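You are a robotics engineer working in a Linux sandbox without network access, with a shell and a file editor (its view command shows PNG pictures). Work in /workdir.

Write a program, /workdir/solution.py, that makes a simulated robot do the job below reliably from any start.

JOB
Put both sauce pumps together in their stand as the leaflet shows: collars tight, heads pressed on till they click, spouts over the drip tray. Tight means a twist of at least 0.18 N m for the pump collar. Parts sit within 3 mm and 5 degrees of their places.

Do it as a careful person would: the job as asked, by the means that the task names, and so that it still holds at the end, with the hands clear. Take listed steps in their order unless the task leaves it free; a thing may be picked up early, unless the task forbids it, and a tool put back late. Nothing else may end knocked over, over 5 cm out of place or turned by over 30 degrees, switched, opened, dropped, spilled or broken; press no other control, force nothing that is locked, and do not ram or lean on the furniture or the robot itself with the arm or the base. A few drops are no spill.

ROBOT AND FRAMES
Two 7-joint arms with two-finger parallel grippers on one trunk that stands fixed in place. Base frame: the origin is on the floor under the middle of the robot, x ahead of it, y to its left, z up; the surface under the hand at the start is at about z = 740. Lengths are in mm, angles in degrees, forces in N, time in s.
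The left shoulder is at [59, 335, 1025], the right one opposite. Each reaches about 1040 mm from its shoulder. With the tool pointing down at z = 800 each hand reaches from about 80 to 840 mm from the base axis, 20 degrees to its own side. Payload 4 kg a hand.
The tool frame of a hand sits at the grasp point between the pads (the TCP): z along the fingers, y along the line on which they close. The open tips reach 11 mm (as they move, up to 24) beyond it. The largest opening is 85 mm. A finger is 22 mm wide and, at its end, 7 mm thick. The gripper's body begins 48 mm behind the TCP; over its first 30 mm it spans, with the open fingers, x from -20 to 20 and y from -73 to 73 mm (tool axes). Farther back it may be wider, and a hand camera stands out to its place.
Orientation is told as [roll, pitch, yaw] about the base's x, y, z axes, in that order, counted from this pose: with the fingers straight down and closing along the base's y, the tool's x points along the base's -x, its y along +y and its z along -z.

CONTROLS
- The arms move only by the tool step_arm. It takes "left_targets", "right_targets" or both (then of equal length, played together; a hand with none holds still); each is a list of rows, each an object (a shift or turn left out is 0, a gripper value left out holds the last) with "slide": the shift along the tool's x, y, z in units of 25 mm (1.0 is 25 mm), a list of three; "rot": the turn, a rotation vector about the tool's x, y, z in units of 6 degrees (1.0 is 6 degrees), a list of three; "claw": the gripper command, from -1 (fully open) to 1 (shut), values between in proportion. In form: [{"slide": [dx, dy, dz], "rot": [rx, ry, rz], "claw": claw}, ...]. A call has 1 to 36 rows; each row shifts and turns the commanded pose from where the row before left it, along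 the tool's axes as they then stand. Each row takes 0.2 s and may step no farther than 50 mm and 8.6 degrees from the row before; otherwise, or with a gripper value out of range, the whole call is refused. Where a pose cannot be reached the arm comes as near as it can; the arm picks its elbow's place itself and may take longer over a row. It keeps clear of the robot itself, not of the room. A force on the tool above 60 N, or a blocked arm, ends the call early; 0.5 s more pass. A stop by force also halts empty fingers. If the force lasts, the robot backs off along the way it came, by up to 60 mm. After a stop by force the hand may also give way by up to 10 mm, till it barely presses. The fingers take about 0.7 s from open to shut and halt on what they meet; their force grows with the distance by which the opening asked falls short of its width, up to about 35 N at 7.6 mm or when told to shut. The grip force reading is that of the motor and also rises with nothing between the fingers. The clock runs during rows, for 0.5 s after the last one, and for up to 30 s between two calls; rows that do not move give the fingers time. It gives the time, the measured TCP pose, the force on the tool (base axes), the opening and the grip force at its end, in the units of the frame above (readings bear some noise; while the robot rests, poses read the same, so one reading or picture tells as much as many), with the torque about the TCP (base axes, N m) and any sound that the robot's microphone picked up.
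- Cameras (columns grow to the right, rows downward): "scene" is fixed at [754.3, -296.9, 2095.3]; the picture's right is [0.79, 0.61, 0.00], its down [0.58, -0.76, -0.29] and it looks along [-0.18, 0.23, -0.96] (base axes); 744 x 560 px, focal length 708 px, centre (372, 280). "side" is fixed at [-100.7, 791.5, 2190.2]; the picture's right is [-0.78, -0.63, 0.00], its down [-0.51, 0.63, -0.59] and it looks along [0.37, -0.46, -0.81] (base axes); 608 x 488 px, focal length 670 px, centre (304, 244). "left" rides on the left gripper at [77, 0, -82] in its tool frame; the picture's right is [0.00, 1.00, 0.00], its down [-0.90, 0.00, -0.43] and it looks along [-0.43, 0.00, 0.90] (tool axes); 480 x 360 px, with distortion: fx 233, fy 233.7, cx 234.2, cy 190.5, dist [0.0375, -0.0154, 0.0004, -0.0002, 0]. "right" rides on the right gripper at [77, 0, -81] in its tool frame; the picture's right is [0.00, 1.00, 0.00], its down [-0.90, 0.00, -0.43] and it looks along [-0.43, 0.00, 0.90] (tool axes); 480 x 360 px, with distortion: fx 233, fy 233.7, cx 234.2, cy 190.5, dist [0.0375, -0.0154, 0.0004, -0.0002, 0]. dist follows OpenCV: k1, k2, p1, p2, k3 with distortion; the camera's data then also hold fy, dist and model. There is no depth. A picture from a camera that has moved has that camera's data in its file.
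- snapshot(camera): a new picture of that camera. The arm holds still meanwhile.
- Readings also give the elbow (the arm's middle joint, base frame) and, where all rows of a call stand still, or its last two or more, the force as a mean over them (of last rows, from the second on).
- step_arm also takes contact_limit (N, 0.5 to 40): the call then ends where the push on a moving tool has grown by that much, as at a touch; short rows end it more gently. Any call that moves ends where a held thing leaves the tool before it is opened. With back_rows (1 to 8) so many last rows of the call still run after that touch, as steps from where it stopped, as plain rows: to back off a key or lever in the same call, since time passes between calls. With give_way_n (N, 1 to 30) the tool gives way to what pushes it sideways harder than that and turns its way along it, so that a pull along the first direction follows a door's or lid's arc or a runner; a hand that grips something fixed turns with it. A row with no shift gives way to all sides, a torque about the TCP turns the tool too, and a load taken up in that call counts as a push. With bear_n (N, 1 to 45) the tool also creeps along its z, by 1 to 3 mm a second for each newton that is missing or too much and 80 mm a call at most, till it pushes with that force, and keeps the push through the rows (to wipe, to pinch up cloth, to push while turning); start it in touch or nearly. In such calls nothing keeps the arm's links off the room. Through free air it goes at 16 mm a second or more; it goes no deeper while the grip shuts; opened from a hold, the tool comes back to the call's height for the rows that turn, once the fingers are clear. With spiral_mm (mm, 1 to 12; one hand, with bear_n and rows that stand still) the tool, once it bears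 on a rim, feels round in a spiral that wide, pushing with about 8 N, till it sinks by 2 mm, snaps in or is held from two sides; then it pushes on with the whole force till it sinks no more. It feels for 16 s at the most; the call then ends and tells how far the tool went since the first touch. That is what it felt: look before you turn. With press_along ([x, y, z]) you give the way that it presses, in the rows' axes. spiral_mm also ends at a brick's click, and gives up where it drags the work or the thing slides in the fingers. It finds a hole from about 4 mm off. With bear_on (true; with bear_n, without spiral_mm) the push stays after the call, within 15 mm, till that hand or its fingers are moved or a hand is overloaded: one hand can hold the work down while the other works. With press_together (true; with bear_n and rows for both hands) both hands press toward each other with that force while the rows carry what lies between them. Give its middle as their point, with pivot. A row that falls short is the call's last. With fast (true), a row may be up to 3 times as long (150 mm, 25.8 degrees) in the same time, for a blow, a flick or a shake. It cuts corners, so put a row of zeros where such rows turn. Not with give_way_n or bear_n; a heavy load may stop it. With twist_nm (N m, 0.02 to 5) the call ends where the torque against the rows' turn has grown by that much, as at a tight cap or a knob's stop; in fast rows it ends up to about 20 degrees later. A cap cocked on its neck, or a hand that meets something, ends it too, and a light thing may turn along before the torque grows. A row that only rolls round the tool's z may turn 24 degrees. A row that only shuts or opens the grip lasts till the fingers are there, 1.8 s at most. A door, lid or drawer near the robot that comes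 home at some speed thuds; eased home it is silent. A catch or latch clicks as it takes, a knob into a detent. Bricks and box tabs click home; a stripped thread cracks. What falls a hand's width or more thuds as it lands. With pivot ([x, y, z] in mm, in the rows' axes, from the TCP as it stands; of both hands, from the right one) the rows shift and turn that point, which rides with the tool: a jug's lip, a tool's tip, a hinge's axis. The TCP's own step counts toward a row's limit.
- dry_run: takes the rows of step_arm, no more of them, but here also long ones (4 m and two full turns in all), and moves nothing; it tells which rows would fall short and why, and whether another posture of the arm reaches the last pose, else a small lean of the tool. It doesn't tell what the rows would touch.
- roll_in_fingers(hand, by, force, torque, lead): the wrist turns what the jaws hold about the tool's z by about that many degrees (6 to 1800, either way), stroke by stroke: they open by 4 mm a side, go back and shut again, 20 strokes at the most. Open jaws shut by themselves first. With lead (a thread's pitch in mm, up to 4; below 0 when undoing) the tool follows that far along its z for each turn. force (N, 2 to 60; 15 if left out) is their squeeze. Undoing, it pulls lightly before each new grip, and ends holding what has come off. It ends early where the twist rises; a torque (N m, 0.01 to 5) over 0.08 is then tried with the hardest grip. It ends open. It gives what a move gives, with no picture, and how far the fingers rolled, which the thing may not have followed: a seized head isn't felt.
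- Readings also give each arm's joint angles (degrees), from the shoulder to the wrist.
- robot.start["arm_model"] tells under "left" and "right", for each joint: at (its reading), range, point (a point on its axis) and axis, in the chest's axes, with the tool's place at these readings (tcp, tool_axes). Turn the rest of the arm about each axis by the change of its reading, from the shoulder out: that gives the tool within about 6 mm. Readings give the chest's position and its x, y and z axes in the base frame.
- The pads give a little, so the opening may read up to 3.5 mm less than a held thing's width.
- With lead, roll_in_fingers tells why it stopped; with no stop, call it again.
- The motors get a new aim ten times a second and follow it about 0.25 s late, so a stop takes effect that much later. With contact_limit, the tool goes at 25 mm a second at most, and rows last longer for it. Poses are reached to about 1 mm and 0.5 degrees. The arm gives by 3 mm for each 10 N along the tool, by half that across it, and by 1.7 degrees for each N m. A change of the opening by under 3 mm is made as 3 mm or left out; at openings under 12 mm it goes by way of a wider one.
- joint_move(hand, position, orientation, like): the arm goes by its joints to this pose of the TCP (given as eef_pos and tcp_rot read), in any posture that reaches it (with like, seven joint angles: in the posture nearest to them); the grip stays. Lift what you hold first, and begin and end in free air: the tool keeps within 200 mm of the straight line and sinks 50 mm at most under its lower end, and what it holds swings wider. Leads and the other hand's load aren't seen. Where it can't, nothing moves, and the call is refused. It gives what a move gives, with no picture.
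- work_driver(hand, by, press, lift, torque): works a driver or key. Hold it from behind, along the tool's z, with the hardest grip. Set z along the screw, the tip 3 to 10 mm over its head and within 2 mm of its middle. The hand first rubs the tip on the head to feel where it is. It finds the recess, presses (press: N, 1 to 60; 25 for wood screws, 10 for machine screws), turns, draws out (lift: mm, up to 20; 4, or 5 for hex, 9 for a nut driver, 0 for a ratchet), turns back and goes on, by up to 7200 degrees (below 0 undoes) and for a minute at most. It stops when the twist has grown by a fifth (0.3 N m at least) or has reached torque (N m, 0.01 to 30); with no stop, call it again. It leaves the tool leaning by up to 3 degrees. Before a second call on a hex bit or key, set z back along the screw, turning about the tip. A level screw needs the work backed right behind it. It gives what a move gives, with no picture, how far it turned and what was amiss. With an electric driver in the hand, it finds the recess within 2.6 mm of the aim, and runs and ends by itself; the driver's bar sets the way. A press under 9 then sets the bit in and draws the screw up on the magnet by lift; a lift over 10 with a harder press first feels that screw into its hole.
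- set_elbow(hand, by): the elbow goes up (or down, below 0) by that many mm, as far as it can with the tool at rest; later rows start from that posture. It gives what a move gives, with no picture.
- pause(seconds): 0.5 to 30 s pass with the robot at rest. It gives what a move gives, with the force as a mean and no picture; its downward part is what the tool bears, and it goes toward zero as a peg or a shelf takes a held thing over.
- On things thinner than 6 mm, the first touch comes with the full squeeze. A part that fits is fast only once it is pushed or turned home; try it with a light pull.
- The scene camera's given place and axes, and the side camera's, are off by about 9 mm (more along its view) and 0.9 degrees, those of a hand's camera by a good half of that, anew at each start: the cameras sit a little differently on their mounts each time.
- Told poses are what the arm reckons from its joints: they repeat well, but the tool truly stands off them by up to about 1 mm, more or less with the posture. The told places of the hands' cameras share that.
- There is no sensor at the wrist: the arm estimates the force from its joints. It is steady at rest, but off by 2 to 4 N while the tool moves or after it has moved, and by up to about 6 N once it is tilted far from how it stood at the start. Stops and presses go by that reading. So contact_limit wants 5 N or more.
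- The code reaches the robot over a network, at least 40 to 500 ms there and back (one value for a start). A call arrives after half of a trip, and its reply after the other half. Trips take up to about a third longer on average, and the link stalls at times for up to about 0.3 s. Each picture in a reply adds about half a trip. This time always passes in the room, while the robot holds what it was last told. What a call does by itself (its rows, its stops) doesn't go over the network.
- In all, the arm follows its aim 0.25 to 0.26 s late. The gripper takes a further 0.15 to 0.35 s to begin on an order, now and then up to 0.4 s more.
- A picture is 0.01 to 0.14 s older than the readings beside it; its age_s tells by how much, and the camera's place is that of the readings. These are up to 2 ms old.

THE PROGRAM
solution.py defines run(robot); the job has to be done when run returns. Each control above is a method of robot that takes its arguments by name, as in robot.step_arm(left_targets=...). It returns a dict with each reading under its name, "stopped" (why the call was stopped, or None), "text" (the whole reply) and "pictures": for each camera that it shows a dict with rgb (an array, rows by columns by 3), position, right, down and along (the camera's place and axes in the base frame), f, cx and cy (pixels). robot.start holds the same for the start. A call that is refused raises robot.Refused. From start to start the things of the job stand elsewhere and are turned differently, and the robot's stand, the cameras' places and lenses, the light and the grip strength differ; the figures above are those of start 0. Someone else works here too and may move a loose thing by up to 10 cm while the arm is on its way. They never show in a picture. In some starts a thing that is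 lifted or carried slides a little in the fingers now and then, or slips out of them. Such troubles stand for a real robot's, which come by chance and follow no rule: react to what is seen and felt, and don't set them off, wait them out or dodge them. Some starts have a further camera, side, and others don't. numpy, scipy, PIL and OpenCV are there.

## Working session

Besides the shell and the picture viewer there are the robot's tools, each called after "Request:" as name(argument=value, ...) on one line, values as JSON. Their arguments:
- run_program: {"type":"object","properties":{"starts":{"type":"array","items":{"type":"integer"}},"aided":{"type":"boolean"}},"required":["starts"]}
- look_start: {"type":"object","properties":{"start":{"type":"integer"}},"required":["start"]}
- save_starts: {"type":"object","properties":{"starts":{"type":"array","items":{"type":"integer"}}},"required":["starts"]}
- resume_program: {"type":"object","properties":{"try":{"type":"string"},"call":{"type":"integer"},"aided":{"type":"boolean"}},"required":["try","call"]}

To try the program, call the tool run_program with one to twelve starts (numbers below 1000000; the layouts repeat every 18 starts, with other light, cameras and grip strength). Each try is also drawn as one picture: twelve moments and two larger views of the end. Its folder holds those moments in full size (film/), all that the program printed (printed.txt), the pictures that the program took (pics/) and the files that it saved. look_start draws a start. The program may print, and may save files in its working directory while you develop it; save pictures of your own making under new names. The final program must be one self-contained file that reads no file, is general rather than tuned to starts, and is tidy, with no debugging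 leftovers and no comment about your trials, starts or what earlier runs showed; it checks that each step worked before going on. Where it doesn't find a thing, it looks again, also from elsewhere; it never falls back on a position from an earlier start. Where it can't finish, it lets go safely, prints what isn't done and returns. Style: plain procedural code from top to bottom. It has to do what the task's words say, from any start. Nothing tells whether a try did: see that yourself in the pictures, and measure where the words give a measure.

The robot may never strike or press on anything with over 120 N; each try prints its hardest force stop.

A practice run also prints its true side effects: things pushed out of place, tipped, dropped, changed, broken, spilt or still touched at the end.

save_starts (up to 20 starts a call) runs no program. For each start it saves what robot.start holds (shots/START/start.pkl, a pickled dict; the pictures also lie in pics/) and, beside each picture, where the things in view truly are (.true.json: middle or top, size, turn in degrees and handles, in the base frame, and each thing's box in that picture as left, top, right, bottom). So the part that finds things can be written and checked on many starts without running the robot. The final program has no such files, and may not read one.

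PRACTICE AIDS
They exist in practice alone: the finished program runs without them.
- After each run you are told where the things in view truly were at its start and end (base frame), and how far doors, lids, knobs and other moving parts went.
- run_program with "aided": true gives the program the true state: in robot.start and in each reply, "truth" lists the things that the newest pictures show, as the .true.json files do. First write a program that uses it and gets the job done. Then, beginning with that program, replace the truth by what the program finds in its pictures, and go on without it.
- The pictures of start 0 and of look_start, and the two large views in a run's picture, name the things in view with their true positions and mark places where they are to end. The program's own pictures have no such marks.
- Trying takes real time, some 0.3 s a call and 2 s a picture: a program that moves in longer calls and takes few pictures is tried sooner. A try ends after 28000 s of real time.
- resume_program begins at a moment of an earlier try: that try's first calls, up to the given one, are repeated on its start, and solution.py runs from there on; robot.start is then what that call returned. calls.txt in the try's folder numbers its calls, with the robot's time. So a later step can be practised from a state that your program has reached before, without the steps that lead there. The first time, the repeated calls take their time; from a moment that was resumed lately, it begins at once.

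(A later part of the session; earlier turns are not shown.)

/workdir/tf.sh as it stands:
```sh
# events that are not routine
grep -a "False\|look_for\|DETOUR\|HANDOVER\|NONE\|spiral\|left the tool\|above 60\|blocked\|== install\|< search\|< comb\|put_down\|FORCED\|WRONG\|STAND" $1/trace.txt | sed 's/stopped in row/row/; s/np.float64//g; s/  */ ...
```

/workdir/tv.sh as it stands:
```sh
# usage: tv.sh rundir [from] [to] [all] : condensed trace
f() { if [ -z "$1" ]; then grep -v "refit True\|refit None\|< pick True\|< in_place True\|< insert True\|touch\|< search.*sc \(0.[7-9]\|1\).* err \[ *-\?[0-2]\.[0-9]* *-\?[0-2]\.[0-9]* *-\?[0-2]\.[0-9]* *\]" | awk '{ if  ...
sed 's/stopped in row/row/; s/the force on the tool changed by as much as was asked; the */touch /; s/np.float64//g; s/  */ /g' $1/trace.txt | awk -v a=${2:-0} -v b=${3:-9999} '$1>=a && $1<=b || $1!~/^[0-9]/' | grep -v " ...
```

Request:
run_program(starts=[285,286,287,288,289,290,291,292,293,294])

```text
start 285: the program ran to its end; ended at 883 s after 399 calls; force stops 0; side effects: none; picture: runs/039_start285/film.png
truly, at the start (base frame, mm): pump stand middle [500.0, -1.0, 762.0], turned -79.0 degrees; strawberry jar middle [555.0, 300.0, 789.0], turned -90.0 degrees; jar lid middle [503.0, 407.0, 752.0], turned -160.0 degrees; pump barrel middle [455.0, 310.0, 796.0], turned -90.0 degrees; pump plunger middle [408.0, 328.0, 801.0], turned -1.0 degrees; chocolate jar middle [550.0, -380.0, 785.0], turned 43.0 degrees; jar lid middle [589.0, -215.0, 762.0], turned 174.0 degrees; pump barrel middle [441.0, -386.0, 786.0], turned 100.0 degrees; valve ball middle [529.0, -215.0, 757.0], turned -100.0 degrees; pump plunger middle [497.0, -264.0, 801.0], turned 3.0 degrees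; drip tray middle [310.0, -245.0, 759.0], turned -90.0 degrees; pump collar middle [556.0, 155.0, 763.0], turned 29.0 degrees; pump head middle [358.0, 255.0, 763.0], turned 86.0 degrees; pump collar middle [380.0, -180.0, 763.0], turned -90.0 degrees; pump head middle [380.0, -276.0, 763.0], turned 0.0 degrees; pump parts board middle [440.0, 245.0, 759.0], turned -90.0 degrees
truly, at the end (base frame, mm): pump stand middle [500.0, -1.0, 762.0], turned -79.0 degrees; strawberry jar middle [527.0, 53.0, 787.0], turned -80.0 degrees; jar lid middle [546.0, -41.0, 832.0], turned 99.0 degrees; pump barrel middle [546.0, -40.0, 806.0], turned -126.0 degrees; pump plunger middle [547.0, -40.0, 842.0], turned -38.0 degrees; chocolate jar middle [546.0, -41.0, 787.0], turned 100.0 degrees; jar lid middle [527.0, 53.0, 832.0], turned -81.0 degrees; pump barrel middle [528.0, 53.0, 806.0], turned 149.0 degrees; pump plunger middle [528.0, 54.0, 842.0], turned 32.0 degrees; drip tray middle [448.0, -12.0, 757.0], turned 101.0 degrees; pump collar middle [546.0, -41.0, 846.0], turned 43.0 degrees; pump head middle [493.0, 47.0, 895.0], turned -79.0 degrees; pump collar middle [527.0, 53.0, 846.0], turned -110.0 degrees; pump head middle [512.0, -47.0, 895.0], turned -79.0 degrees; pump parts board middle [440.0, -245.0, 759.0], turned -90.0 degrees; pump parts board middle [440.0, 245.0, 759.0], turned -90.0 degrees
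Both pumps are put together.
 str:51 cho:31 lid:31 lid:34 bar:34 bar:32 bal:41 bal:34 plu:31 plu:32 col:117 col:114 hea:43 hea:53 tra:42 | real 746 cpu 66 calls 400

start 286: the program ran to its end; ended at 844 s after 401 calls; force stops 0; side effects: none; picture: runs/039_start286/film.png
truly, at the start (base frame, mm): pump stand middle [502.0, -62.0, 762.0], turned -93.0 degrees; strawberry jar middle [608.0, 265.0, 786.0], turned -96.0 degrees; jar lid middle [512.0, 109.0, 762.0], turned -65.0 degrees; pump barrel middle [457.0, 199.0, 796.0], turned 48.0 degrees; valve ball middle [380.0, 102.0, 757.0], turned -26.0 degrees; pump plunger middle [315.0, 211.0, 801.0], turned -114.0 degrees; chocolate jar middle [590.0, -443.0, 784.0], turned -158.0 degrees; jar lid middle [584.0, -292.0, 762.0], turned 4.0 degrees; pump barrel middle [393.0, -322.0, 796.0], turned 175.0 degrees; valve ball middle [513.0, -352.0, 757.0], turned 179.0 degrees; pump plunger middle [366.0, -372.0, 801.0], turned 163.0 degrees; drip tray middle [284.0, -199.0, 759.0], turned -116.0 degrees; pump collar middle [517.0, 335.0, 753.0], turned -160.0 degrees; pump head middle [366.0, 214.0, 763.0], turned 179.0 degrees; pump collar middle [390.0, -270.0, 763.0], turned -97.0 degrees; pump head middle [430.0, -449.0, 753.0], turned -99.0 degrees
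truly, at the end (base frame, mm): pump stand middle [502.0, -62.0, 762.0], turned -93.0 degrees; strawberry jar middle [542.0, -16.0, 787.0], turned -94.0 degrees; jar lid middle [542.0, -16.0, 832.0], turned -95.0 degrees; pump barrel middle [542.0, -16.0, 806.0], turned 28.0 degrees; valve ball middle [542.0, -16.0, 770.0], turned -47.0 degrees; pump plunger middle [539.0, -110.0, 842.0], turned 158.0 degrees; chocolate jar middle [538.0, -111.0, 787.0], turned 86.0 degrees; jar lid middle [538.0, -111.0, 832.0], turned -95.0 degrees; pump barrel middle [538.0, -111.0, 806.0], turned -161.0 degrees; valve ball middle [538.0, -111.0, 770.0], turned -139.0 degrees; pump plunger middle [542.0, -16.0, 842.0], turned -172.0 degrees; drip tray middle [448.0, -59.0, 757.0], turned -93.0 degrees; pump collar middle [542.0, -16.0, 846.0], turned 154.0 degrees; pump head middle [506.0, -15.0, 895.0], turned -92.0 degrees; pump collar middle [538.0, -111.0, 846.0], turned -100.0 degrees; pump head middle [503.0, -109.0, 895.0], turned -93.0 degrees
Both pumps are put together.
 str:45 cho:38 lid:29 lid:34 bar:30 bar:30 bal:40 bal:30 plu:27 plu:35 col:104 col:107 hea:53 hea:47 tra:30 | real 710 cpu 65 calls 402

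start 287: the program ran to its end; ended at 788 s after 402 calls; force stops 0; side effects: none; picture: runs/039_start287/film.png
truly, at the start (base frame, mm): pump stand middle [558.0, -5.0, 762.0], turned 167.0 degrees; strawberry jar middle [729.0, 289.0, 786.0], turned 62.0 degrees; jar lid middle [674.0, 186.0, 762.0], turned -110.0 degrees; pump barrel middle [425.0, 316.0, 796.0], turned 93.0 degrees; valve ball middle [423.0, 142.0, 757.0], turned -103.0 degrees; pump plunger middle [489.0, 323.0, 801.0], turned 149.0 degrees; chocolate jar middle [661.0, -367.0, 786.0], turned -48.0 degrees; jar lid middle [669.0, -227.0, 762.0], turned -58.0 degrees; pump barrel middle [551.0, -399.0, 786.0], turned -32.0 degrees; valve ball middle [555.0, -199.0, 757.0], turned -24.0 degrees; pump plunger middle [554.0, -239.0, 801.0], turned -91.0 degrees; drip tray middle [381.0, -281.0, 759.0], turned -88.0 degrees; pump collar middle [498.0, 132.0, 761.0], turned 83.0 degrees; pump head middle [386.0, 232.0, 763.0], turned 14.0 degrees; pump collar middle [484.0, -161.0, 763.0], turned -11.0 degrees; pump head middle [478.0, -268.0, 763.0], turned -1.0 degrees
truly, at the end (base frame, mm): pump stand middle [558.0, -5.0, 762.0], turned 167.0 degrees; strawberry jar middle [598.0, -51.0, 787.0], turned -14.0 degrees; jar lid middle [504.0, -32.0, 832.0], turned 166.0 degrees; pump barrel middle [504.0, -31.0, 806.0], turned 50.0 degrees; valve ball middle [598.0, -51.0, 770.0], turned 47.0 degrees; pump plunger middle [505.0, -31.0, 842.0], turned 105.0 degrees; chocolate jar middle [504.0, -31.0, 787.0], turned -13.0 degrees; jar lid middle [598.0, -51.0, 832.0], turned -14.0 degrees; pump barrel middle [598.0, -51.0, 806.0], turned -3.0 degrees;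 pump plunger middle [598.0, -51.0, 842.0], turned -68.0 degrees; drip tray middle [569.0, 48.0, 757.0], turned -13.0 degrees; pump collar middle [504.0, -32.0, 846.0], turned 33.0 degrees; pump head middle [513.0, 4.0, 895.0], turned 167.0 degrees; pump collar middle [598.0, -51.0, 846.0], turned -7.0 degrees; pump head middle [606.0, -16.0, 895.0], turned 167.0 degrees; pump parts board middle [539.0, -239.0, 759.0], turned -91.0 degrees
Both pumps are put together.
 str:45 cho:30 lid:22 lid:28 bar:29 bar:27 bal:36 bal:37 plu:22 plu:28 col:111 col:101 hea:40 hea:51 tra:32 | real 706 cpu 71 calls 403

start 288: the program ran to its end; ended at 997 s after 476 calls; force stops 0; side effects: none; picture: runs/039_start288/film.png
truly, at the start (base frame, mm): pump stand middle [618.0, 5.0, 762.0], turned -14.0 degrees; strawberry jar middle [723.0, 271.0, 787.0], turned -119.0 degrees; jar lid middle [650.0, 188.0, 762.0], turned -94.0 degrees; pump barrel middle [587.0, 298.0, 796.0], turned 16.0 degrees; valve ball middle [582.0, 153.0, 757.0], turned -77.0 degrees; pump plunger middle [530.0, 249.0, 801.0], turned 32.0 degrees; chocolate jar middle [684.0, -311.0, 789.0], turned -172.0 degrees; jar lid middle [670.0, -188.0, 762.0], turned -29.0 degrees; pump barrel middle [498.0, -366.0, 786.0], turned 42.0 degrees; valve ball middle [606.0, -275.0, 757.0], turned 2.0 degrees; pump plunger middle [532.0, -299.0, 801.0], turned 90.0 degrees; drip tray middle [374.0, -245.0, 759.0], turned -113.0 degrees; pump collar middle [474.0, 186.0, 763.0], turned -94.0 degrees; pump head middle [406.0, 311.0, 760.0], turned -121.0 degrees; pump collar middle [477.0, -178.0, 763.0], turned -89.0 degrees; pump head middle [478.0, -274.0, 763.0], turned 1.0 degrees
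truly, at the end (base frame, mm): pump stand middle [618.0, 5.0, 762.0], turned -14.0 degrees; strawberry jar middle [581.0, 52.0, 787.0], turned 165.0 degrees; jar lid middle [674.0, 29.0, 832.0], turned -16.0 degrees; pump barrel middle [675.0, 30.0, 806.0], turned 27.0 degrees; valve ball middle [581.0, 53.0, 770.0], turned 14.0 degrees; pump plunger middle [581.0, 54.0, 842.0], turned 9.0 degrees; chocolate jar middle [674.0, 30.0, 787.0], turned -15.0 degrees; jar lid middle [581.0, 53.0, 832.0], turned -16.0 degrees; pump barrel middle [581.0, 53.0, 806.0], turned 71.0 degrees; pump plunger middle [675.0, 29.0, 842.0], turned 64.0 degrees; drip tray middle [604.0, -46.0, 757.0], turned -14.0 degrees; pump collar middle [581.0, 53.0, 846.0], turned -45.0 degrees; pump head middle [572.0, 19.0, 895.0], turned -14.0 degrees; pump collar middle [674.0, 29.0, 846.0], turned -172.0 degrees; pump head middle [666.0, -6.0, 895.0], turned -14.0 degrees; pump parts board middle [539.0, 246.0, 759.0], turned -94.0 degrees
Both pumps are put together.
 str:53 cho:37 lid:30 lid:29 bar:31 bar:31 bal:37 bal:36 plu:30 plu:29 col:253 col:106 hea:53 hea:42 tra:40 | real 823 cpu 91 calls 477

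start 289: the program ran to its end; ended at 981 s after 441 calls; force stops 0; side effects: none; picture: runs/039_start289/film.png
truly, at the start (base frame, mm): pump stand middle [482.0, -4.0, 762.0], turned -21.0 degrees; strawberry jar middle [595.0, 313.0, 789.0], turned 51.0 degrees; jar lid middle [476.0, 385.0, 754.0], turned -77.0 degrees; pump barrel middle [655.0, 156.0, 753.0], turned -111.0 degrees; valve ball middle [318.0, 193.0, 757.0], turned -103.0 degrees; pump plunger middle [507.0, 301.0, 801.0], turned -19.0 degrees; chocolate jar middle [619.0, -333.0, 787.0], turned 82.0 degrees; jar lid middle [523.0, -239.0, 762.0], turned -4.0 degrees; pump barrel middle [589.0, -216.0, 796.0], turned 156.0 degrees; valve ball middle [375.0, -308.0, 757.0], turned -54.0 degrees; pump plunger middle [435.0, -241.0, 801.0], turned 28.0 degrees; drip tray middle [300.0, -291.0, 759.0], turned -75.0 degrees; pump collar middle [458.0, 147.0, 763.0], turned -169.0 degrees; pump head middle [315.0, 290.0, 763.0], turned 136.0 degrees; pump collar middle [380.0, -180.0, 763.0], turned -90.0 degrees; pump head middle [440.0, -390.0, 753.0], turned 65.0 degrees
truly, at the end (base frame, mm): pump stand middle [482.0, -4.0, 762.0], turned -21.0 degrees; strawberry jar middle [451.0, 48.0, 787.0], turned -22.0 degrees; jar lid middle [451.0, 49.0, 832.0], turned 157.0 degrees; pump barrel middle [451.0, 48.0, 806.0], turned 155.0 degrees; valve ball middle [451.0, 48.0, 770.0], turned -76.0 degrees; pump plunger middle [541.0, 14.0, 842.0], turned -53.0 degrees; chocolate jar middle [540.0, 13.0, 787.0], turned 158.0 degrees; jar lid middle [541.0, 13.0, 832.0], turned -23.0 degrees; pump barrel middle [541.0, 14.0, 806.0], turned -179.0 degrees; valve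 ball middle [541.0, 14.0, 770.0], turned -146.0 degrees; pump plunger middle [451.0, 49.0, 842.0], turned 59.0 degrees; drip tray middle [462.0, -54.0, 757.0], turned -21.0 degrees; pump collar middle [541.0, 13.0, 846.0], turned -160.0 degrees; pump head middle [529.0, -20.0, 895.0], turned -20.0 degrees; pump collar middle [451.0, 49.0, 846.0], turned -107.0 degrees; pump head middle [439.0, 15.0, 895.0], turned -21.0 degrees
Both pumps are put together.
 str:58 cho:35 lid:27 lid:35 bar:32 bar:130 bal:37 bal:34 plu:28 plu:32 col:118 col:117 hea:54 hea:53 tra:30 | real 792 cpu 73 calls 442

start 290: the program ran to its end; ended at 825 s after 411 calls; force stops 0; side effects: none; picture: runs/039_start290/film.png
truly, at the start (base frame, mm): pump stand middle [454.0, 11.0, 762.0], turned -100.0 degrees; strawberry jar middle [694.0, 266.0, 789.0], turned 65.0 degrees; jar lid middle [682.0, 174.0, 762.0], turned 107.0 degrees; pump barrel middle [487.0, 221.0, 796.0], turned 14.0 degrees; valve ball middle [466.0, 159.0, 757.0], turned 87.0 degrees; pump plunger middle [499.0, 278.0, 801.0], turned -139.0 degrees; chocolate jar middle [654.0, -320.0, 789.0], turned -139.0 degrees; jar lid middle [632.0, -191.0, 762.0], turned -180.0 degrees; pump barrel middle [529.0, -158.0, 796.0], turned -89.0 degrees; valve ball middle [539.0, -270.0, 757.0], turned 168.0 degrees; pump plunger middle [513.0, -387.0, 791.0], turned 54.0 degrees; drip tray middle [372.0, -305.0, 759.0], turned -69.0 degrees; pump collar middle [637.0, 390.0, 753.0], turned -60.0 degrees; pump head middle [392.0, 280.0, 760.0], turned -127.0 degrees; pump collar middle [480.0, -180.0, 763.0], turned -90.0 degrees; pump head middle [474.0, -275.0, 763.0], turned 175.0 degrees
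truly, at the end (base frame, mm): pump stand middle [454.0, 11.0, 762.0], turned -100.0 degrees; strawberry jar middle [499.0, 53.0, 787.0], turned 79.0 degrees; jar lid middle [483.0, -42.0, 832.0], turned 78.0 degrees; pump barrel middle [500.0, 52.0, 806.0], turned -9.0 degrees; valve ball middle [500.0, 52.0, 770.0], turned 91.0 degrees; pump plunger middle [483.0, -43.0, 842.0], turned 178.0 degrees; chocolate jar middle [482.0, -43.0, 787.0], turned -101.0 degrees; jar lid middle [499.0, 53.0, 832.0], turned -102.0 degrees; pump barrel middle [483.0, -42.0, 806.0], turned -77.0 degrees; valve ball middle [483.0, -42.0, 770.0], turned 94.0 degrees; pump plunger middle [500.0, 52.0, 842.0], turned 91.0 degrees; drip tray middle [401.0, 20.0, 757.0], turned 80.0 degrees; pump collar middle [483.0, -42.0, 846.0], turned 143.0 degrees; pump head middle [448.0, -35.0, 895.0], turned -102.0 degrees; pump collar middle [499.0, 53.0, 846.0], turned -84.0 degrees; pump head middle [464.0, 58.0, 895.0], turned -100.0 degrees
Both pumps are put together.
 str:52 cho:46 lid:24 lid:31 bar:27 bar:27 bal:38 bal:32 plu:25 plu:28 col:103 col:120 hea:42 hea:41 tra:39 | real 707 cpu 73 calls 412

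start 291: the program ran to its end; ended at 1150 s after 579 calls; force stops 0; side effects: none; picture: runs/039_start291/film.png
truly, at the start (base frame, mm): pump stand middle [473.0, 5.0, 762.0], turned 157.0 degrees; strawberry jar middle [589.0, 292.0, 789.0], turned -124.0 degrees; jar lid middle [602.0, 198.0, 762.0], turned -91.0 degrees; pump barrel middle [503.0, 315.0, 796.0], turned -91.0 degrees; valve ball middle [525.0, 154.0, 757.0], turned 88.0 degrees; pump plunger middle [502.0, 250.0, 801.0], turned -91.0 degrees; chocolate jar middle [625.0, -366.0, 786.0], turned 159.0 degrees; jar lid middle [571.0, -185.0, 762.0], turned -98.0 degrees; pump barrel middle [438.0, -374.0, 786.0], turned 21.0 degrees; valve ball middle [529.0, -401.0, 747.0], turned -139.0 degrees; pump plunger middle [583.0, -259.0, 801.0], turned 154.0 degrees; drip tray middle [357.0, -350.0, 759.0], turned 94.0 degrees; pump collar middle [389.0, 187.0, 763.0], turned -165.0 degrees; pump head middle [407.0, 276.0, 763.0], turned -73.0 degrees; pump collar middle [429.0, -178.0, 763.0], turned -89.0 degrees; pump head middle [430.0, -274.0, 763.0], turned 1.0 degrees
truly, at the end (base frame, mm): pump stand middle [473.0, 5.0, 762.0], turned 157.0 degrees; strawberry jar middle [503.0, -47.0, 787.0], turned 156.0 degrees; jar lid middle [504.0, -47.0, 832.0], turned -25.0 degrees; pump barrel middle [503.0, -47.0, 806.0], turned -149.0 degrees; valve ball middle [503.0, -47.0, 770.0], turned 129.0 degrees; pump plunger middle [503.0, -48.0, 842.0], turned -123.0 degrees; chocolate jar middle [416.0, -10.0, 787.0], turned 157.0 degrees; jar lid middle [417.0, -9.0, 832.0], turned 157.0 degrees; pump barrel middle [417.0, -9.0, 806.0], turned 57.0 degrees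; valve ball middle [417.0, -9.0, 770.0], turned -66.0 degrees; pump plunger middle [417.0, -9.0, 842.0], turned 172.0 degrees; drip tray middle [494.0, 55.0, 757.0], turned 157.0 degrees; pump collar middle [417.0, -9.0, 846.0], turned 161.0 degrees; pump head middle [431.0, 24.0, 895.0], turned 157.0 degrees; pump collar middle [504.0, -47.0, 846.0], turned 176.0 degrees; pump head middle [517.0, -14.0, 895.0], turned 158.0 degrees
Both pumps are put together.
 str:50 cho:30 lid:30 lid:31 bar:29 bar:29 bal:36 bal:89 plu:27 plu:102 col:108 col:101 hea:123 hea:185 tra:26 | real 920 cpu 99 calls 580

start 292: the program ran to its end; ended at 1220 s after 506 calls; force stops 0; side effects: none; picture: runs/039_start292/film.png
truly, at the start (base frame, mm): pump stand middle [375.0, 2.0, 762.0], turned 164.0 degrees; strawberry jar middle [546.0, 329.0, 789.0], turned -54.0 degrees; jar lid middle [416.0, 402.0, 752.0], turned -124.0 degrees; pump barrel middle [408.0, 212.0, 796.0], turned -152.0 degrees; valve ball middle [519.0, 165.0, 757.0], turned -161.0 degrees; pump plunger middle [352.0, 219.0, 801.0], turned 161.0 degrees; chocolate jar middle [513.0, -385.0, 784.0], turned -180.0 degrees; jar lid middle [555.0, -195.0, 762.0], turned -90.0 degrees; pump barrel middle [431.0, -367.0, 786.0], turned -76.0 degrees; valve ball middle [421.0, -309.0, 757.0], turned 31.0 degrees; pump plunger middle [499.0, -254.0, 801.0], turned 169.0 degrees; drip tray middle [328.0, -220.0, 759.0], turned 20.0 degrees; pump collar middle [592.0, 189.0, 763.0], turned -90.0 degrees; pump head middle [279.0, 201.0, 760.0], turned -31.0 degrees; pump collar middle [367.0, -329.0, 763.0], turned -99.0 degrees; pump head middle [586.0, -420.0, 753.0], turned -2.0 degrees
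truly, at the end (base frame, mm): pump stand middle [375.0, 2.0, 762.0], turned 164.0 degrees; strawberry jar middle [411.0, -47.0, 787.0], turned 163.0 degrees; jar lid middle [319.0, -21.0, 832.0], turned 163.0 degrees; pump barrel middle [411.0, -48.0, 806.0], turned 176.0 degrees; valve ball middle [411.0, -48.0, 770.0], turned -165.0 degrees; pump plunger middle [318.0, -21.0, 842.0], turned 113.0 degrees; chocolate jar middle [319.0, -21.0, 787.0], turned 163.0 degrees; jar lid middle [411.0, -47.0, 832.0], turned 162.0 degrees; pump barrel middle [319.0, -21.0, 806.0], turned -34.0 degrees; pump plunger middle [411.0, -48.0, 842.0], turned -155.0 degrees; drip tray middle [389.0, 54.0, 757.0], turned -16.0 degrees; pump collar middle [411.0, -47.0, 846.0], turned -139.0 degrees; pump head middle [420.0, -13.0, 895.0], turned 165.0 degrees; pump collar middle [319.0, -21.0, 846.0], turned -8.0 degrees; pump head middle [328.0, 13.0, 895.0], turned 164.0 degrees; pump parts board middle [440.0, 245.0, 759.0], turned -90.0 degrees
Both pumps are put together.
 str:62 cho:39 lid:33 lid:35 bar:33 bar:36 bal:45 bal:96 plu:32 plu:35 col:112 col:125 hea:164 hea:119 tra:77 | real 877 cpu 94 calls 507

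start 293: the program ran to its end; ended at 927 s after 472 calls; force stops 0; side effects: none; picture: runs/039_start293/film.png
truly, at the start (base frame, mm): pump stand middle [485.0, -7.0, 762.0], turned -15.0 degrees; strawberry jar middle [535.0, 247.0, 789.0], turned 109.0 degrees; jar lid middle [595.0, 395.0, 754.0], turned 174.0 degrees; pump barrel middle [389.0, 243.0, 796.0], turned 27.0 degrees; valve ball middle [511.0, 401.0, 747.0], turned 54.0 degrees; pump plunger middle [315.0, 249.0, 801.0], turned -44.0 degrees; chocolate jar middle [588.0, -335.0, 789.0], turned -22.0 degrees; jar lid middle [576.0, -206.0, 762.0], turned -49.0 degrees; pump barrel middle [490.0, -286.0, 796.0], turned -114.0 degrees; valve ball middle [409.0, -349.0, 757.0], turned 177.0 degrees; pump plunger middle [506.0, -399.0, 791.0], turned 153.0 degrees; drip tray middle [288.0, -304.0, 759.0], turned 128.0 degrees; pump collar middle [528.0, 138.0, 761.0], turned -14.0 degrees; pump head middle [379.0, 346.0, 760.0], turned 160.0 degrees; pump collar middle [380.0, -180.0, 763.0], turned -90.0 degrees; pump head middle [380.0, -276.0, 763.0], turned 0.0 degrees
truly, at the end (base frame, mm): pump stand middle [485.0, -7.0, 762.0], turned -15.0 degrees; strawberry jar middle [448.0, 41.0, 787.0], turned -16.0 degrees; jar lid middle [448.0, 41.0, 832.0], turned 163.0 degrees; pump barrel middle [542.0, 17.0, 806.0], turned 9.0 degrees; valve ball middle [542.0, 17.0, 770.0], turned 14.0 degrees; pump plunger middle [448.0, 42.0, 842.0], turned -61.0 degrees; chocolate jar middle [542.0, 17.0, 787.0], turned -16.0 degrees; jar lid middle [542.0, 17.0, 832.0], turned -17.0 degrees; pump barrel middle [448.0, 41.0, 806.0], turned -65.0 degrees; pump plunger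 middle [542.0, 17.0, 842.0], turned -164.0 degrees; drip tray middle [470.0, -59.0, 757.0], turned 164.0 degrees; pump collar middle [448.0, 41.0, 846.0], turned 173.0 degrees; pump head middle [439.0, 7.0, 895.0], turned -15.0 degrees; pump collar middle [542.0, 17.0, 846.0], turned -179.0 degrees; pump head middle [532.0, -17.0, 895.0], turned -15.0 degrees; pump parts board middle [440.0, -245.0, 759.0], turned -90.0 degrees
Both pumps are put together.
 str:49 cho:29 lid:26 lid:27 bar:25 bar:28 bal:94 bal:30 plu:25 plu:27 col:152 col:117 hea:43 hea:50 tra:56 | real 787 cpu 79 calls 473

start 294: the program ran to its end; ended at 805 s after 404 calls; force stops 0; side effects: none; picture: runs/039_start294/film.png
truly, at the start (base frame, mm): pump stand middle [511.0, -12.0, 762.0], turned -95.0 degrees; strawberry jar middle [540.0, 271.0, 789.0], turned -167.0 degrees; jar lid middle [556.0, 160.0, 762.0], turned -150.0 degrees; pump barrel middle [297.0, 215.0, 796.0], turned -27.0 degrees; valve ball middle [443.0, 352.0, 747.0], turned 96.0 degrees; pump plunger middle [347.0, 315.0, 801.0], turned 98.0 degrees; chocolate jar middle [556.0, -289.0, 789.0], turned -93.0 degrees; jar lid middle [468.0, -397.0, 752.0], turned -76.0 degrees; pump barrel middle [486.0, -322.0, 796.0], turned -177.0 degrees; valve ball middle [511.0, -215.0, 757.0], turned 8.0 degrees; pump plunger middle [489.0, -262.0, 801.0], turned 15.0 degrees; drip tray middle [313.0, -217.0, 759.0], turned 71.0 degrees; pump collar middle [348.0, 129.0, 760.0], turned 100.0 degrees; pump head middle [401.0, 273.0, 763.0], turned -14.0 degrees; pump collar middle [407.0, -257.0, 763.0], turned -162.0 degrees; pump head middle [604.0, -413.0, 753.0], turned 21.0 degrees
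truly, at the end (base frame, mm): pump stand middle [511.0, -12.0, 762.0], turned -95.0 degrees; strawberry jar middle [552.0, 33.0, 787.0], turned -96.0 degrees; jar lid middle [553.0, 33.0, 832.0], turned 83.0 degrees; pump barrel middle [543.0, -63.0, 806.0], turned -34.0 degrees; pump plunger middle [544.0, -63.0, 842.0], turned 61.0 degrees; chocolate jar middle [544.0, -64.0, 787.0], turned -96.0 degrees; jar lid middle [544.0, -64.0, 832.0], turned -97.0 degrees; pump barrel middle [552.0, 33.0, 806.0], turned -138.0 degrees; valve ball middle [552.0, 33.0, 770.0], turned 104.0 degrees; pump plunger middle [553.0, 33.0, 842.0], turned 37.0 degrees; drip tray middle [457.0, -7.0, 757.0], turned -95.0 degrees; pump collar middle [553.0, 33.0, 846.0], turned 143.0 degrees; pump head middle [508.0, -60.0, 895.0], turned -94.0 degrees; pump collar middle [544.0, -64.0, 846.0], turned -163.0 degrees; pump head middle [517.0, 36.0, 895.0], turned -95.0 degrees; pump parts board middle [440.0, -245.0, 759.0], turned -90.0 degrees
Both pumps are put together.
 str:52 cho:27 lid:29 lid:26 bar:26 bar:28 bal:43 bal:33 plu:27 plu:28 col:101 col:103 hea:49 hea:43 tra:36 | real 707 cpu 67 calls 405
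```

```bash
cd /workdir && cat tg.sh; for s in 285 288 289 291 292 293; do echo "=== $s"; ./tg.sh runs/039_start$s | cut -c1-190 | grep -v "insert True\|pick True\|in_place True" | head -70; done
```

```text
# compact list of non-routine events
./tf.sh $1 ${2:-60} ${3:-9999} 400 | grep -v "< insert False\|< look_for missing \[\]\|'score': 0, 'edges'\|< pick False" | sed 's/ p[0-9]* [0-9.]* / /; s/! step_arm \([a-z]*\) {} FORCED: the held thing left the tool/FORCED \1/; s/ F \[.*//; s/< //; s/ cpu.*//; s/ w [0-9.]* [0-9.]* *$//; s/\([0-9]\)\.[0-9]\([] ,]\)/\1\2/g; s/{.bear_n.: 10.*/spiral/' | cut -c1-125
=== 285
 64 search left mat [439 244 738] yaw 0 tilt 0 sc 0.76 
 64 search right mat [ 439 -244 738] yaw 0 tilt 0 sc 0.84 
 64 search strawberry jar [554 299 789. ] yaw 90 tilt 0 sc 0.96 
 64 search chocolate jar [ 549 -379 785] yaw 43 tilt 8 sc 0.85 
 64 search tray [ 309 -245. 759] yaw 90 tilt 0 sc 0.79
 64 search lid [ 588 -214 762] yaw 174 tilt 0 sc 0.92 
 64 search lid [502 406 752. ] yaw 20 tilt 0 sc 0.98 
 64 search head [ 379 -276. 763] yaw -0 tilt 0 sc 1.00 
 64 search head [358. 255 763] yaw 86 tilt 0 sc 0.96 
 64 search collar [ 379 -180 763] yaw 0 tilt 0 sc 1.09 
 64 search collar [555 154 763] yaw -0 tilt 0 sc 1.04 
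 64 search barrel [454 309 796] yaw -0 tilt 0 sc 0.91 
 64 search barrel [ 440 -385 786] yaw 0 tilt 0 sc 0.88 
 64 search plunger [ 496 -263 801. ] yaw 7 tilt 0 sc 0.80
 64 search plunger [407 327 801. ] yaw 0 tilt 0 sc 0.78
 64 search ball [ 528 -215. 757. ] yaw 0 tilt 0 sc 1.19 
 64 search ball [585 348 757. ] yaw -0 tilt 0 sc 0.99 
=== 288
 62 search left mat [539 246. 738] yaw -4 tilt 0 sc 0.81 
 62 search right mat [ 538 -241 738] yaw 1 tilt 0 sc 0.73
 62 search strawberry jar [723 271 785] yaw 61 tilt 10 sc 0.92 
 62 search chocolate jar [ 684 -310 789. ] yaw 9 tilt 0 sc 0.87 
 62 search tray [ 374. -244 759] yaw 67 tilt 0 sc 0.80
 62 search lid [650 187 762. ] yaw 86 tilt 0 sc 1.00 
 62 search lid [ 670 -187 762. ] yaw 151 tilt 0 sc 0.99 
 62 search head [ 478 -273 763] yaw 1 tilt 0 sc 1.00 
 62 search head [405 311 760. ] yaw -120 tilt 7 sc 0.97 
 62 search collar [ 477 -177 763] yaw -0 tilt 0 sc 1.07 
 62 search collar [474 185 763] yaw -0 tilt 0 sc 1.06 
 62 search barrel [587 297 796] yaw -0 tilt 0 sc 0.98 
 62 search barrel [ 498. -365 786] yaw -0 tilt 0 sc 0.91 
 62 search plunger [530 248 801. ] yaw 7 tilt 0 sc 0.74
 62 search plunger [ 532 -298 801. ] yaw -7 tilt 0 sc 0.73
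 62 search ball [ 606 -275 757. ] yaw 0 tilt 0 sc 1.10 
 62 search ball [582 152 757. ] yaw 0 tilt 0 sc 1.04 
 256 == install collar
 263 refit False collar [ 477 -177 763] yaw -90 tilt 0 sc 0.07 
 281 refit False head [405 311 760. ] yaw -120 tilt 7 sc 0.33 
 281 search collar [ 536 -207 763] yaw 0 tilt 0 sc 1.00 
 281 look_for missing ['head'] 
 298 search head [567 124 755] yaw -102 tilt 68 sc 0.52
 308 comb head [618. 96 761] yaw 70 tilt 16 sc 0.19 edges 308 at [585 122 756]
 324 search head [405 311. 759] yaw -120 tilt 7 sc 0.98 
 442 == install tray
 464 ! step_arm right spiral
=== 289
 61 search left mat [439 244 738. ] yaw 0 tilt 0 sc 0.74
 61 search right mat [ 440. -245 738] yaw 0 tilt 0 sc 0.74 
 61 search strawberry jar [595. 312 788] yaw 51 tilt 0 sc 0.83 
 61 search chocolate jar [ 618 -333 786] yaw 82 tilt 12 sc 0.81
 61 search tray [ 299 -291 759] yaw 105 tilt 0 sc 0.82 
 61 search lid [ 522 -239 762. ] yaw -4 tilt 0 sc 1.02 
 61 search lid [476 384 753] yaw 103 tilt 4 sc 0.90 
 61 search head [315 289 762] yaw 137 tilt 3 sc 0.92 
 61 search head [ 439 -390 753] yaw 65 tilt 0 sc 0.92 
 61 search collar [ 379 -180 763] yaw 0 tilt 0 sc 1.04 
 61 search collar [458. 146 763] yaw 0 tilt 0 sc 1.01 
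 61 search barrel [ 589. -216 796] yaw -0 tilt 0 sc 0.83 
 61 search barrel [654 155 753] yaw 71 tilt 87 sc 0.85
 61 search plunger [506 300 800] yaw 0 tilt 0 sc 0.79
 61 search plunger [ 434 -241 800] yaw 7 tilt 0 sc 0.71
 61 search ball [ 374 -308 757. ] yaw 0 tilt 0 sc 1.04 
 61 search ball [318 192 757. ] yaw 0 tilt 0 sc 1.02 
 155 == install barrel
 157 make_plan left price 7 tilt 90 w 22 HANDOVER at [661 153 753]
 182 put_down None
 186 refit False barrel [ 540. -300. 796] yaw -175 tilt 0 sc 0.13 
 204 search barrel [ 541 -284 796] yaw 0 tilt 0 sc 0.90 
=== 291
 62 search left mat [487 249 738] yaw -1 tilt 0 sc 0.79 
 62 search right mat [ 490 -241 738] yaw 1 tilt 0 sc 0.82 
 62 search strawberry jar [589 292 788] yaw 56 tilt 0 sc 0.90 
 62 search chocolate jar [ 624 -365 786. ] yaw 159 tilt 9 sc 0.85 
 62 search tray [ 357 -349 759] yaw 94 tilt 7 sc 0.71
 62 search lid [602 198 762. ] yaw 89 tilt 0 sc 1.00 
 62 search lid [ 571 -184 762. ] yaw 82 tilt 0 sc 0.98 
 62 search head [ 430 -273 763] yaw 1 tilt 0 sc 1.00 
 62 search head [407 276 763] yaw -73 tilt 0 sc 0.97 
 62 search collar [388 187 763] yaw 0 tilt 0 sc 1.06 
 62 search collar [ 429 -177 763] yaw -0 tilt 0 sc 1.04 
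 62 search barrel [ 438 -373 786] yaw -0 tilt 0 sc 0.87 
 62 search barrel [503 314 796] yaw 0 tilt 0 sc 0.87 
 62 search plunger [ 583 -258 801. ] yaw 0 tilt 0 sc 0.78
 62 search plunger [502 250. 801. ] yaw 7 tilt 0 sc 0.74
 62 search ball [525 154 757. ] yaw -0 tilt 0 sc 1.12 
 62 search ball [ 529 -400 747. ] yaw -0 tilt 0 sc 1.02 
 198 == install ball
 253 look_for missing ['ball']
 271 == install plunger
 282 ! step_arm right {} row 11 (right hand): the held thing left the tool; the commanded pose is now th ['heard: thud'] [448
 284 put_down None
 301 search plunger [ 487 -148 801. ] yaw -7 tilt 0 sc 0.79
 310 comb plunger [ 487 -148 801. ] yaw -7 tilt 0 sc 0.84 edges 411 at [ 487 -148 802. ]
 386 == install head
 397 ! step_arm left {} row 12 (left hand): the held thing left the tool; the commanded pose is now the [] [453, 215, 946]
 399 put_down None
 414 search head [549 155. 761] yaw 55 tilt 77 sc 0.85
 422 comb head [549 155. 761] yaw 52 tilt 78 sc 0.86 edges 561 at [531 157 763]
 452 == install head
 454 make_plan left price 7 tilt 70 w 8 HANDOVER at [532. 157 763]
 478 put_down None
 499 ! step_arm right spiral
 503 ! step_arm right spiral
 507 ! step_arm right spiral
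 516 put_down None
=== 292
 60 search left mat [440 245 738] yaw 0 tilt 0 sc 0.81 
 60 search right mat [ 440 -244 738] yaw 0 tilt 0 sc 0.82 
 60 search strawberry jar [546. 329 788] yaw 126 tilt 0 sc 0.88 
 60 search chocolate jar [ 513 -385 783] yaw -179 tilt 8 sc 0.80
 60 search tray [ 328 -220. 759] yaw 20 tilt 0 sc 0.82 
 60 search lid [415 402 751] yaw 57 tilt 0 sc 1.00 
 60 search lid [ 555 -194 762] yaw 90 tilt 0 sc 0.96 
 60 search head [ 586 -419 753] yaw -2 tilt 0 sc 1.06 
 60 search head [278 201 760] yaw -31 tilt 7 sc 0.93 
 60 search collar [ 367 -329 763] yaw -0 tilt 0 sc 1.01 
 60 search collar [592 189 763] yaw 0 tilt 0 sc 0.99 
 60 search barrel [ 431 -366 786] yaw -0 tilt 0 sc 0.92 
 60 search barrel [408 212 796] yaw 0 tilt 0 sc 0.84 
 60 search plunger [ 499 -254 801. ] yaw 7 tilt 0 sc 0.77
 60 search plunger [352 219 801. ] yaw 0 tilt 0 sc 0.73
 60 search ball [519 165 757. ] yaw 0 tilt 0 sc 1.15 
 60 search ball [ 421 -308 757. ] yaw 0 tilt 0 sc 1.07 
 193 == install ball
 200 refit False collar [ 367 -329 763] yaw -0 tilt 0 sc 0.01 
 219 search collar [ 384. -265 763] yaw 0 tilt 0 sc 1.02 
 335 == install head
 345 ! step_arm right {} row 18 (right hand): the held thing left the tool; the commanded pose is now th [] [528, -267, 946]
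 347 put_down None
 365 search head [ 506 -253 761] yaw -2 tilt 77 sc 0.88
 374 comb head [ 506 -253 761] yaw -3 tilt 77 sc 0.92 edges 686 at [ 498 -237 763]
 406 == install head
 408 make_plan right price 8 tilt 90 w 8 HANDOVER at [ 498 -237 763] 
 434 put_down None
 460 == install tray
 462 make_plan right price 16 tilt 15 w 41 DETOUR at [ 328. -220. 760] 
 476 put_down None
=== 293
 62 search left mat [445 250 738] yaw -0 tilt 0 sc 0.84 
 62 search right mat [ 440 -245 738] yaw 0 tilt 0 sc 0.69 
 62 search strawberry jar [534 246 788] yaw 109 tilt 0 sc 0.96 
 62 search chocolate jar [ 588 -334 788] yaw 158 tilt 0 sc 0.78
 62 search tray [ 287 -304 759] yaw 128 tilt 0 sc 0.77
 62 search lid [ 576 -206 762] yaw 131 tilt 0 sc 0.95 
 62 search lid [595 394 753] yaw 174 tilt 2 sc 0.92 
 62 search head [ 380 -276 763] yaw -0 tilt 0 sc 0.93 
 62 search head [379. 345 759] yaw 161 tilt 7 sc 0.92 
 62 search collar [ 380 -180 763] yaw 0 tilt 0 sc 1.07 
 62 search collar [528 138 760] yaw -1 tilt 26 sc 1.02 
 62 search barrel [388 243. 796] yaw 0 tilt 0 sc 0.87 
 62 search barrel [ 490 -286 796] yaw 0 tilt 0 sc 0.85 
 62 search plunger [315. 249 801. ] yaw -0 tilt 0 sc 0.85 
 62 search plunger [ 506 -399 791. ] yaw -0 tilt 0 sc 0.71
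 62 search ball [510 400 747. ] yaw 0 tilt 0 sc 1.09 
 62 search ball [ 409 -349. 757. ] yaw 0 tilt 0 sc 1.00 
 176 == install ball
 230 look_for missing ['ball']
 286 == install collar
 293 refit False collar [ 380 -180 763] yaw -135 tilt 0 sc 0.19 
 310 search collar [ 316 -183 763] yaw 0 tilt 0 sc 1.05 
 426 == install tray
 428 make_plan right price 19 tilt 15 w 41 DETOUR at [ 287 -304 760] 
 442 put_down None
```

View /workdir/runs/039_start285/film.png

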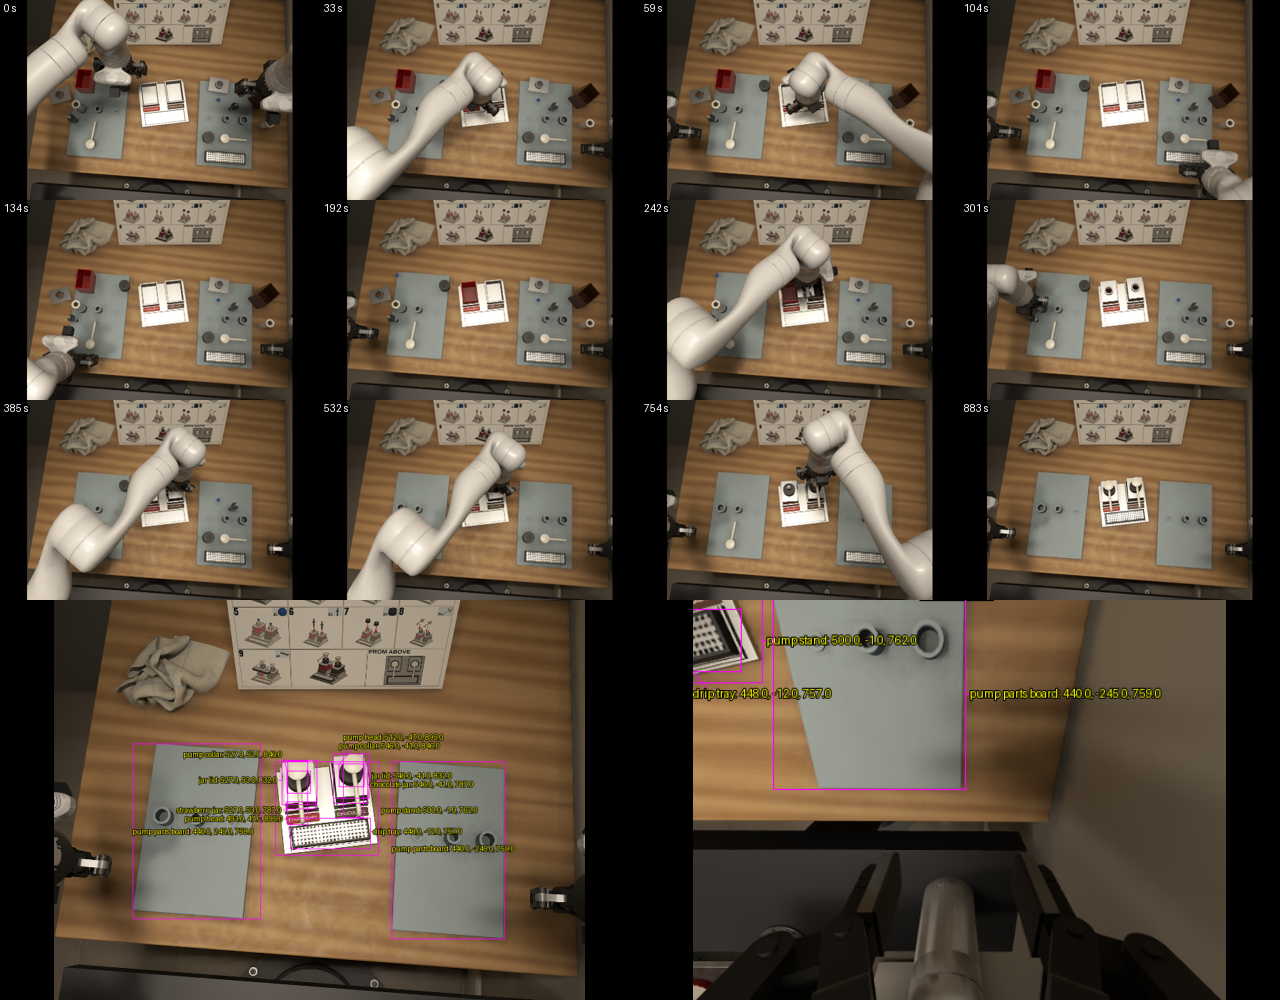

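```bash
cd /workdir && ./tv.sh runs/039_start291 452 545 | cut -c1-230; echo; ./tv.sh runs/039_start288 442 476 | cut -c1-230; grep -n "ball_inside" runs/039_start285/trace.txt
```

```text
 452 p129 911.7 == install head
 454 p129 918.3 < make_plan left price 7.5 tilt 70 w 8 HANDOVER at [532. 157.1 763.4] cpu 2
 465 p132 936.2 in hand moved(tool) [-0.2 0.4 -1. ] [ 0.6 -2.3 0.3] w 9.3 head [ 540.7 43.5 1035.8] yaw 91 tilt 18.2 sc 0.52
 472 p132 953.4 < hand_over right 
 474 p133 956.2 in hand moved(tool) [-0.1 -1.1 1.4] [ 0. -4.8 1.7] w 33.6 head [675.4 -50.8 935.4] yaw 119 tilt 4.6 sc 0.60
 478 p133 963.2 < put_down None w 21.2 46.4 
 479 p133 963.2 < make_plan right price 0.5 tilt 0 w 34 at [660. -60. 755.4] 
 489 p136 979.0 in hand moved(tool) [1.6 0.4 3.1] [ 0.6 -15.8 1. ] w 33.6 head [404.9 -8. 931.4] yaw 156 tilt 15.8 sc 0.37
 499 p139 987.8 ! step_arm right {'bear_n': 10, 'spiral_mm': 4} None [] [409.7, -15.4, 924.6] F [0.9, 3.4, 7.0] w 33.6
 503 p140 1007.8 ! step_arm right {'bear_n': 10, 'spiral_mm': 5} None [] [408.6, -19.3, 925.2] F [0.0, 3.1, 8.1] w 33.6
 507 p141 1027.6 ! step_arm right {'bear_n': 10, 'spiral_mm': 6} None [] [411.6, -22.2, 926.1] F [0.0, 4.9, 7.6] w 33.6
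 508 p141 1046.0 < insert False w 21.2 33.6 
 508 p141 1046.0 < insert False w 21.2 33.6 
 516 p142 1059.2 < put_down None w 21.2 46.1 
 517 p142 1059.2 < make_plan right price 0.5 tilt 0 w 34 at [ 580. -220. 765.4] 
 532 p146 1081.0 ! step_arm right {'bear_n': 18} None ['heard: snap'] [416.7, -8.2, 918.1] F [-4.4, -3.6, 17.0] w 33.6
 539 p147 1092.0 ! step_arm right {'bear_n': 14} None [] [415.5, -9.3, 932.9] F [-2.6, -0.2, 13.7] w 0.0
 542 p148 1097.6 == install tray
 543 p148 1097.6 < make_plan right price 9.9 tilt 45 w 41 at [ 358.9 -347. 762.4] 

 442 p123 931.9 == install tray
 444 p123 936.2 < make_plan right price 15.4 tilt 45 w 41 at [ 373.9 -244.3 760.8] 
 464 p128 965.9 ! step_arm right {'bear_n': 10, 'spiral_mm': 4} row 8 (right hand): it sank and bears again, or is held from two sides; the com [] [531.9, -27.9, 777.7] F [1.3, -0.7, 2.5] w 
 471 p130 980.4 < aim_spout head [571.9 18.8 894.5] yaw -14 tilt 0.0 sc 0.80 
 475 p131 991.6 < aim_spout head [667. -5.8 894.5] yaw -14 tilt 0.0 sc 0.68 
159: 195 p57   390.1 > ball_inside 
160: 197 p58   392.1 < ball_inside True w 27.2 42.9 
176: 215 p62   424.8 > ball_inside 
177: 217 p63   426.7 < ball_inside True w 27.2 27.2 
```

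```bash
cd /workdir && sed -n '/^ 479 /,/^ 517 /p' runs/039_start291/trace.txt | cut -c1-220; ls runs/039_start291/pics | sed -n 130,150p; cat mont.py | head -30
```

```text
 479 p133  963.2 < make_plan right price 0.5 tilt 0 w 34  at [660.  -60.  755.4] 
 479 p133  963.2 > pick 
 482 p134  967.8   < refit True head [674.2 -46.1 753.3] yaw 121 tilt 0.0 sc 1.12 
 484 p135  969.6   < refit True head [674.2 -46.2 753.3] yaw 121 tilt 0.0 sc 0.95 
 484 p135  969.6   < refit True head [674.2 -46.2 753.3] yaw 121 tilt 0.0 sc 1.04 
 487 p135  975.5 < pick True w 21.2 33.6 
 487 p135  975.5 > insert 
 489 p136  979.0   in hand moved(tool) [1.6 0.4 3.1] [  0.6 -15.8   1. ] w 33.6 head [404.9  -8.  931.4] yaw 156 tilt 15.8 sc 0.37
 489 p136  979.0   < refit True stand [473.3   5.9 762.5] yaw 157 tilt 0.0 sc 0.84 
 489 p136  979.0   > insert 
 491 p137  981.3     in hand moved(tool) [ 0.9 -0.1 -0.9] [0.3 1.3 0.3] w 33.6 head [405.9  -7.9 940.8] yaw 157 tilt 1.2 sc 0.55
 491 p137  981.3     < refit True stand [473.6   5.8 762.5] yaw 157 tilt 0.0 sc 0.93 
 491 p137  981.3     < refit True plunger [414.5  -9.2 841.2] yaw 157 tilt 0.0 sc 0.67 
 494 p138  983.6     in hand moved(tool) [ 0.6 -0.1 -0.6] [0.3 0.6 0.8] w 33.6 head [429.   24.7 913.7] yaw 156 tilt 0.9 sc 0.53
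 495 p138  983.6     ! step_arm right {'contact_limit': 6} stopped in row 3 (right hand): the force on the tool changed by as much as was asked; the  [] [409.6, -14.6, 926.9] F [0.1, 0.8, 1.9] w 33.6
 497 p139  986.2     in hand moved(tool) [ 0.3 -0.1 -0.4] [0.1 0.3 0.3] w 33.6 head [429.4  23.7 913.5] yaw 157 tilt 0.6 sc 0.55
 498 p139  986.2     ! step_arm right {'contact_limit': 6} stopped in row 3 (right hand): the force on the tool changed by as much as was asked; the  [] [410.4, -14.9, 927.4] F [-1.7, 0.5, 1.8] w 33.6
 499 p139  987.8     ! step_arm right {'bear_n': 10, 'spiral_mm': 4} None [] [409.7, -15.4, 924.6] F [0.9, 3.4, 7.0] w 33.6
 501 p140 1006.1     in hand moved(tool) [ 0.2  0.  -0.2] [ 0.  -0.2  0.2] w 33.6 head [427.2  22.  908.5] yaw 157 tilt 0.7 sc 0.54
 502 p140 1006.1     ! step_arm right {'contact_limit': 6} stopped in row 3 (right hand): the force on the tool changed by as much as was asked; the  [] [410.7, -15.2, 925.3] F [-1.3, 0.4, 2.2] w 33.6
 503 p140 1007.8     ! step_arm right {'bear_n': 10, 'spiral_mm': 5} None [] [408.6, -19.3, 925.2] F [0.0, 3.1, 8.1] w 33.6
 505 p141 1026.0     in hand moved(tool) [ 0.5 -0.3 -0.2] [-0.6 -0.9  0.1] w 33.6 head [427.9  22.9 907.8] yaw 157 tilt 1.2 sc 0.52
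 506 p141 1026.0     ! step_arm right {'contact_limit': 6} stopped in row 3 (right hand): the force on the tool changed by as much as was asked; the  [] [410.7, -16.0, 924.9] F [0.1, 2.3, 1.4] w 33.6
 507 p141 1027.6     ! step_arm right {'bear_n': 10, 'spiral_mm': 6} None [] [411.6, -22.2, 926.1] F [0.0, 4.9, 7.6] w 33.6
 508 p141 1046.0   < insert False w 21.2 33.6 
 508 p141 1046.0 < insert False w 21.2 33.6 
 508 p141 1046.0 > put_down 
 510 p142 1050.2   in hand moved(tool) [-0.3  0.2 -0.1] [-0.4  0.  -0.2] w 33.6 head [ 594.  -227.8  937.8] yaw 60 tilt 0.7 sc 0.55
 512 p142 1052.0   ! step_arm right {'contact_limit': 6} stopped in row 3 (right hand): the force on the tool changed by as much as was asked; the  [] [557.3, -204.9, 787.6] F [0.3, 2.0, 2.8] w 33.6
 513 p142 1054.3   ! step_arm right {'contact_limit': 6} stopped in row 1 (right hand): the force on the tool changed by as much as was asked; the  [] [557.0, -204.7, 787.6] F [-0.2, 1.9, 1.1] w 33.6
 514 p142 1055.3   ! step_arm right {'contact_limit': 6} stopped in row 1 (right hand): the force on the tool changed by as much as was asked; the  [] [557.1, -204.6, 787.3] F [-0.5, 1.4, 1.3] w 33.6
 516 p142 1059.2 < put_down None w 21.2 46.1 
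 517 p142 1059.2 < make_plan right price 0.5 tilt 0 w 34  at [ 580.  -220.   765.4] 
247_right.png
250_right.json
250_right.png
255_right.json
255_right.png
258_right.json
258_right.png
260_right.json
260_right.png
263_right.json
263_right.png
267_right.json
267_right.png
269_right.json
269_right.png
271_right.json
271_right.png
273_right.json
273_right.png
278_left.json
278_left.png
import cv2,glob,numpy as np,sys
def mont(ims,cols,out,scale=1):
    ims=list(ims)
    while len(ims)%cols: ims.append(np.zeros_like(ims[0]))
    g=np.vstack([np.hstack(ims[i:i+cols]) for i in range(0,len(ims),cols)])
    if scale!=1: g=cv2.resize(g,None,fx=scale,fy=scale,interpolation=cv2.INTER_CUBIC if scale>1 else cv2.INTER_AREA)
    cv2.imwrite(out,g)
def gam(im,g=0.6): return (255*(im/255.)**g).astype(np.uint8)
```

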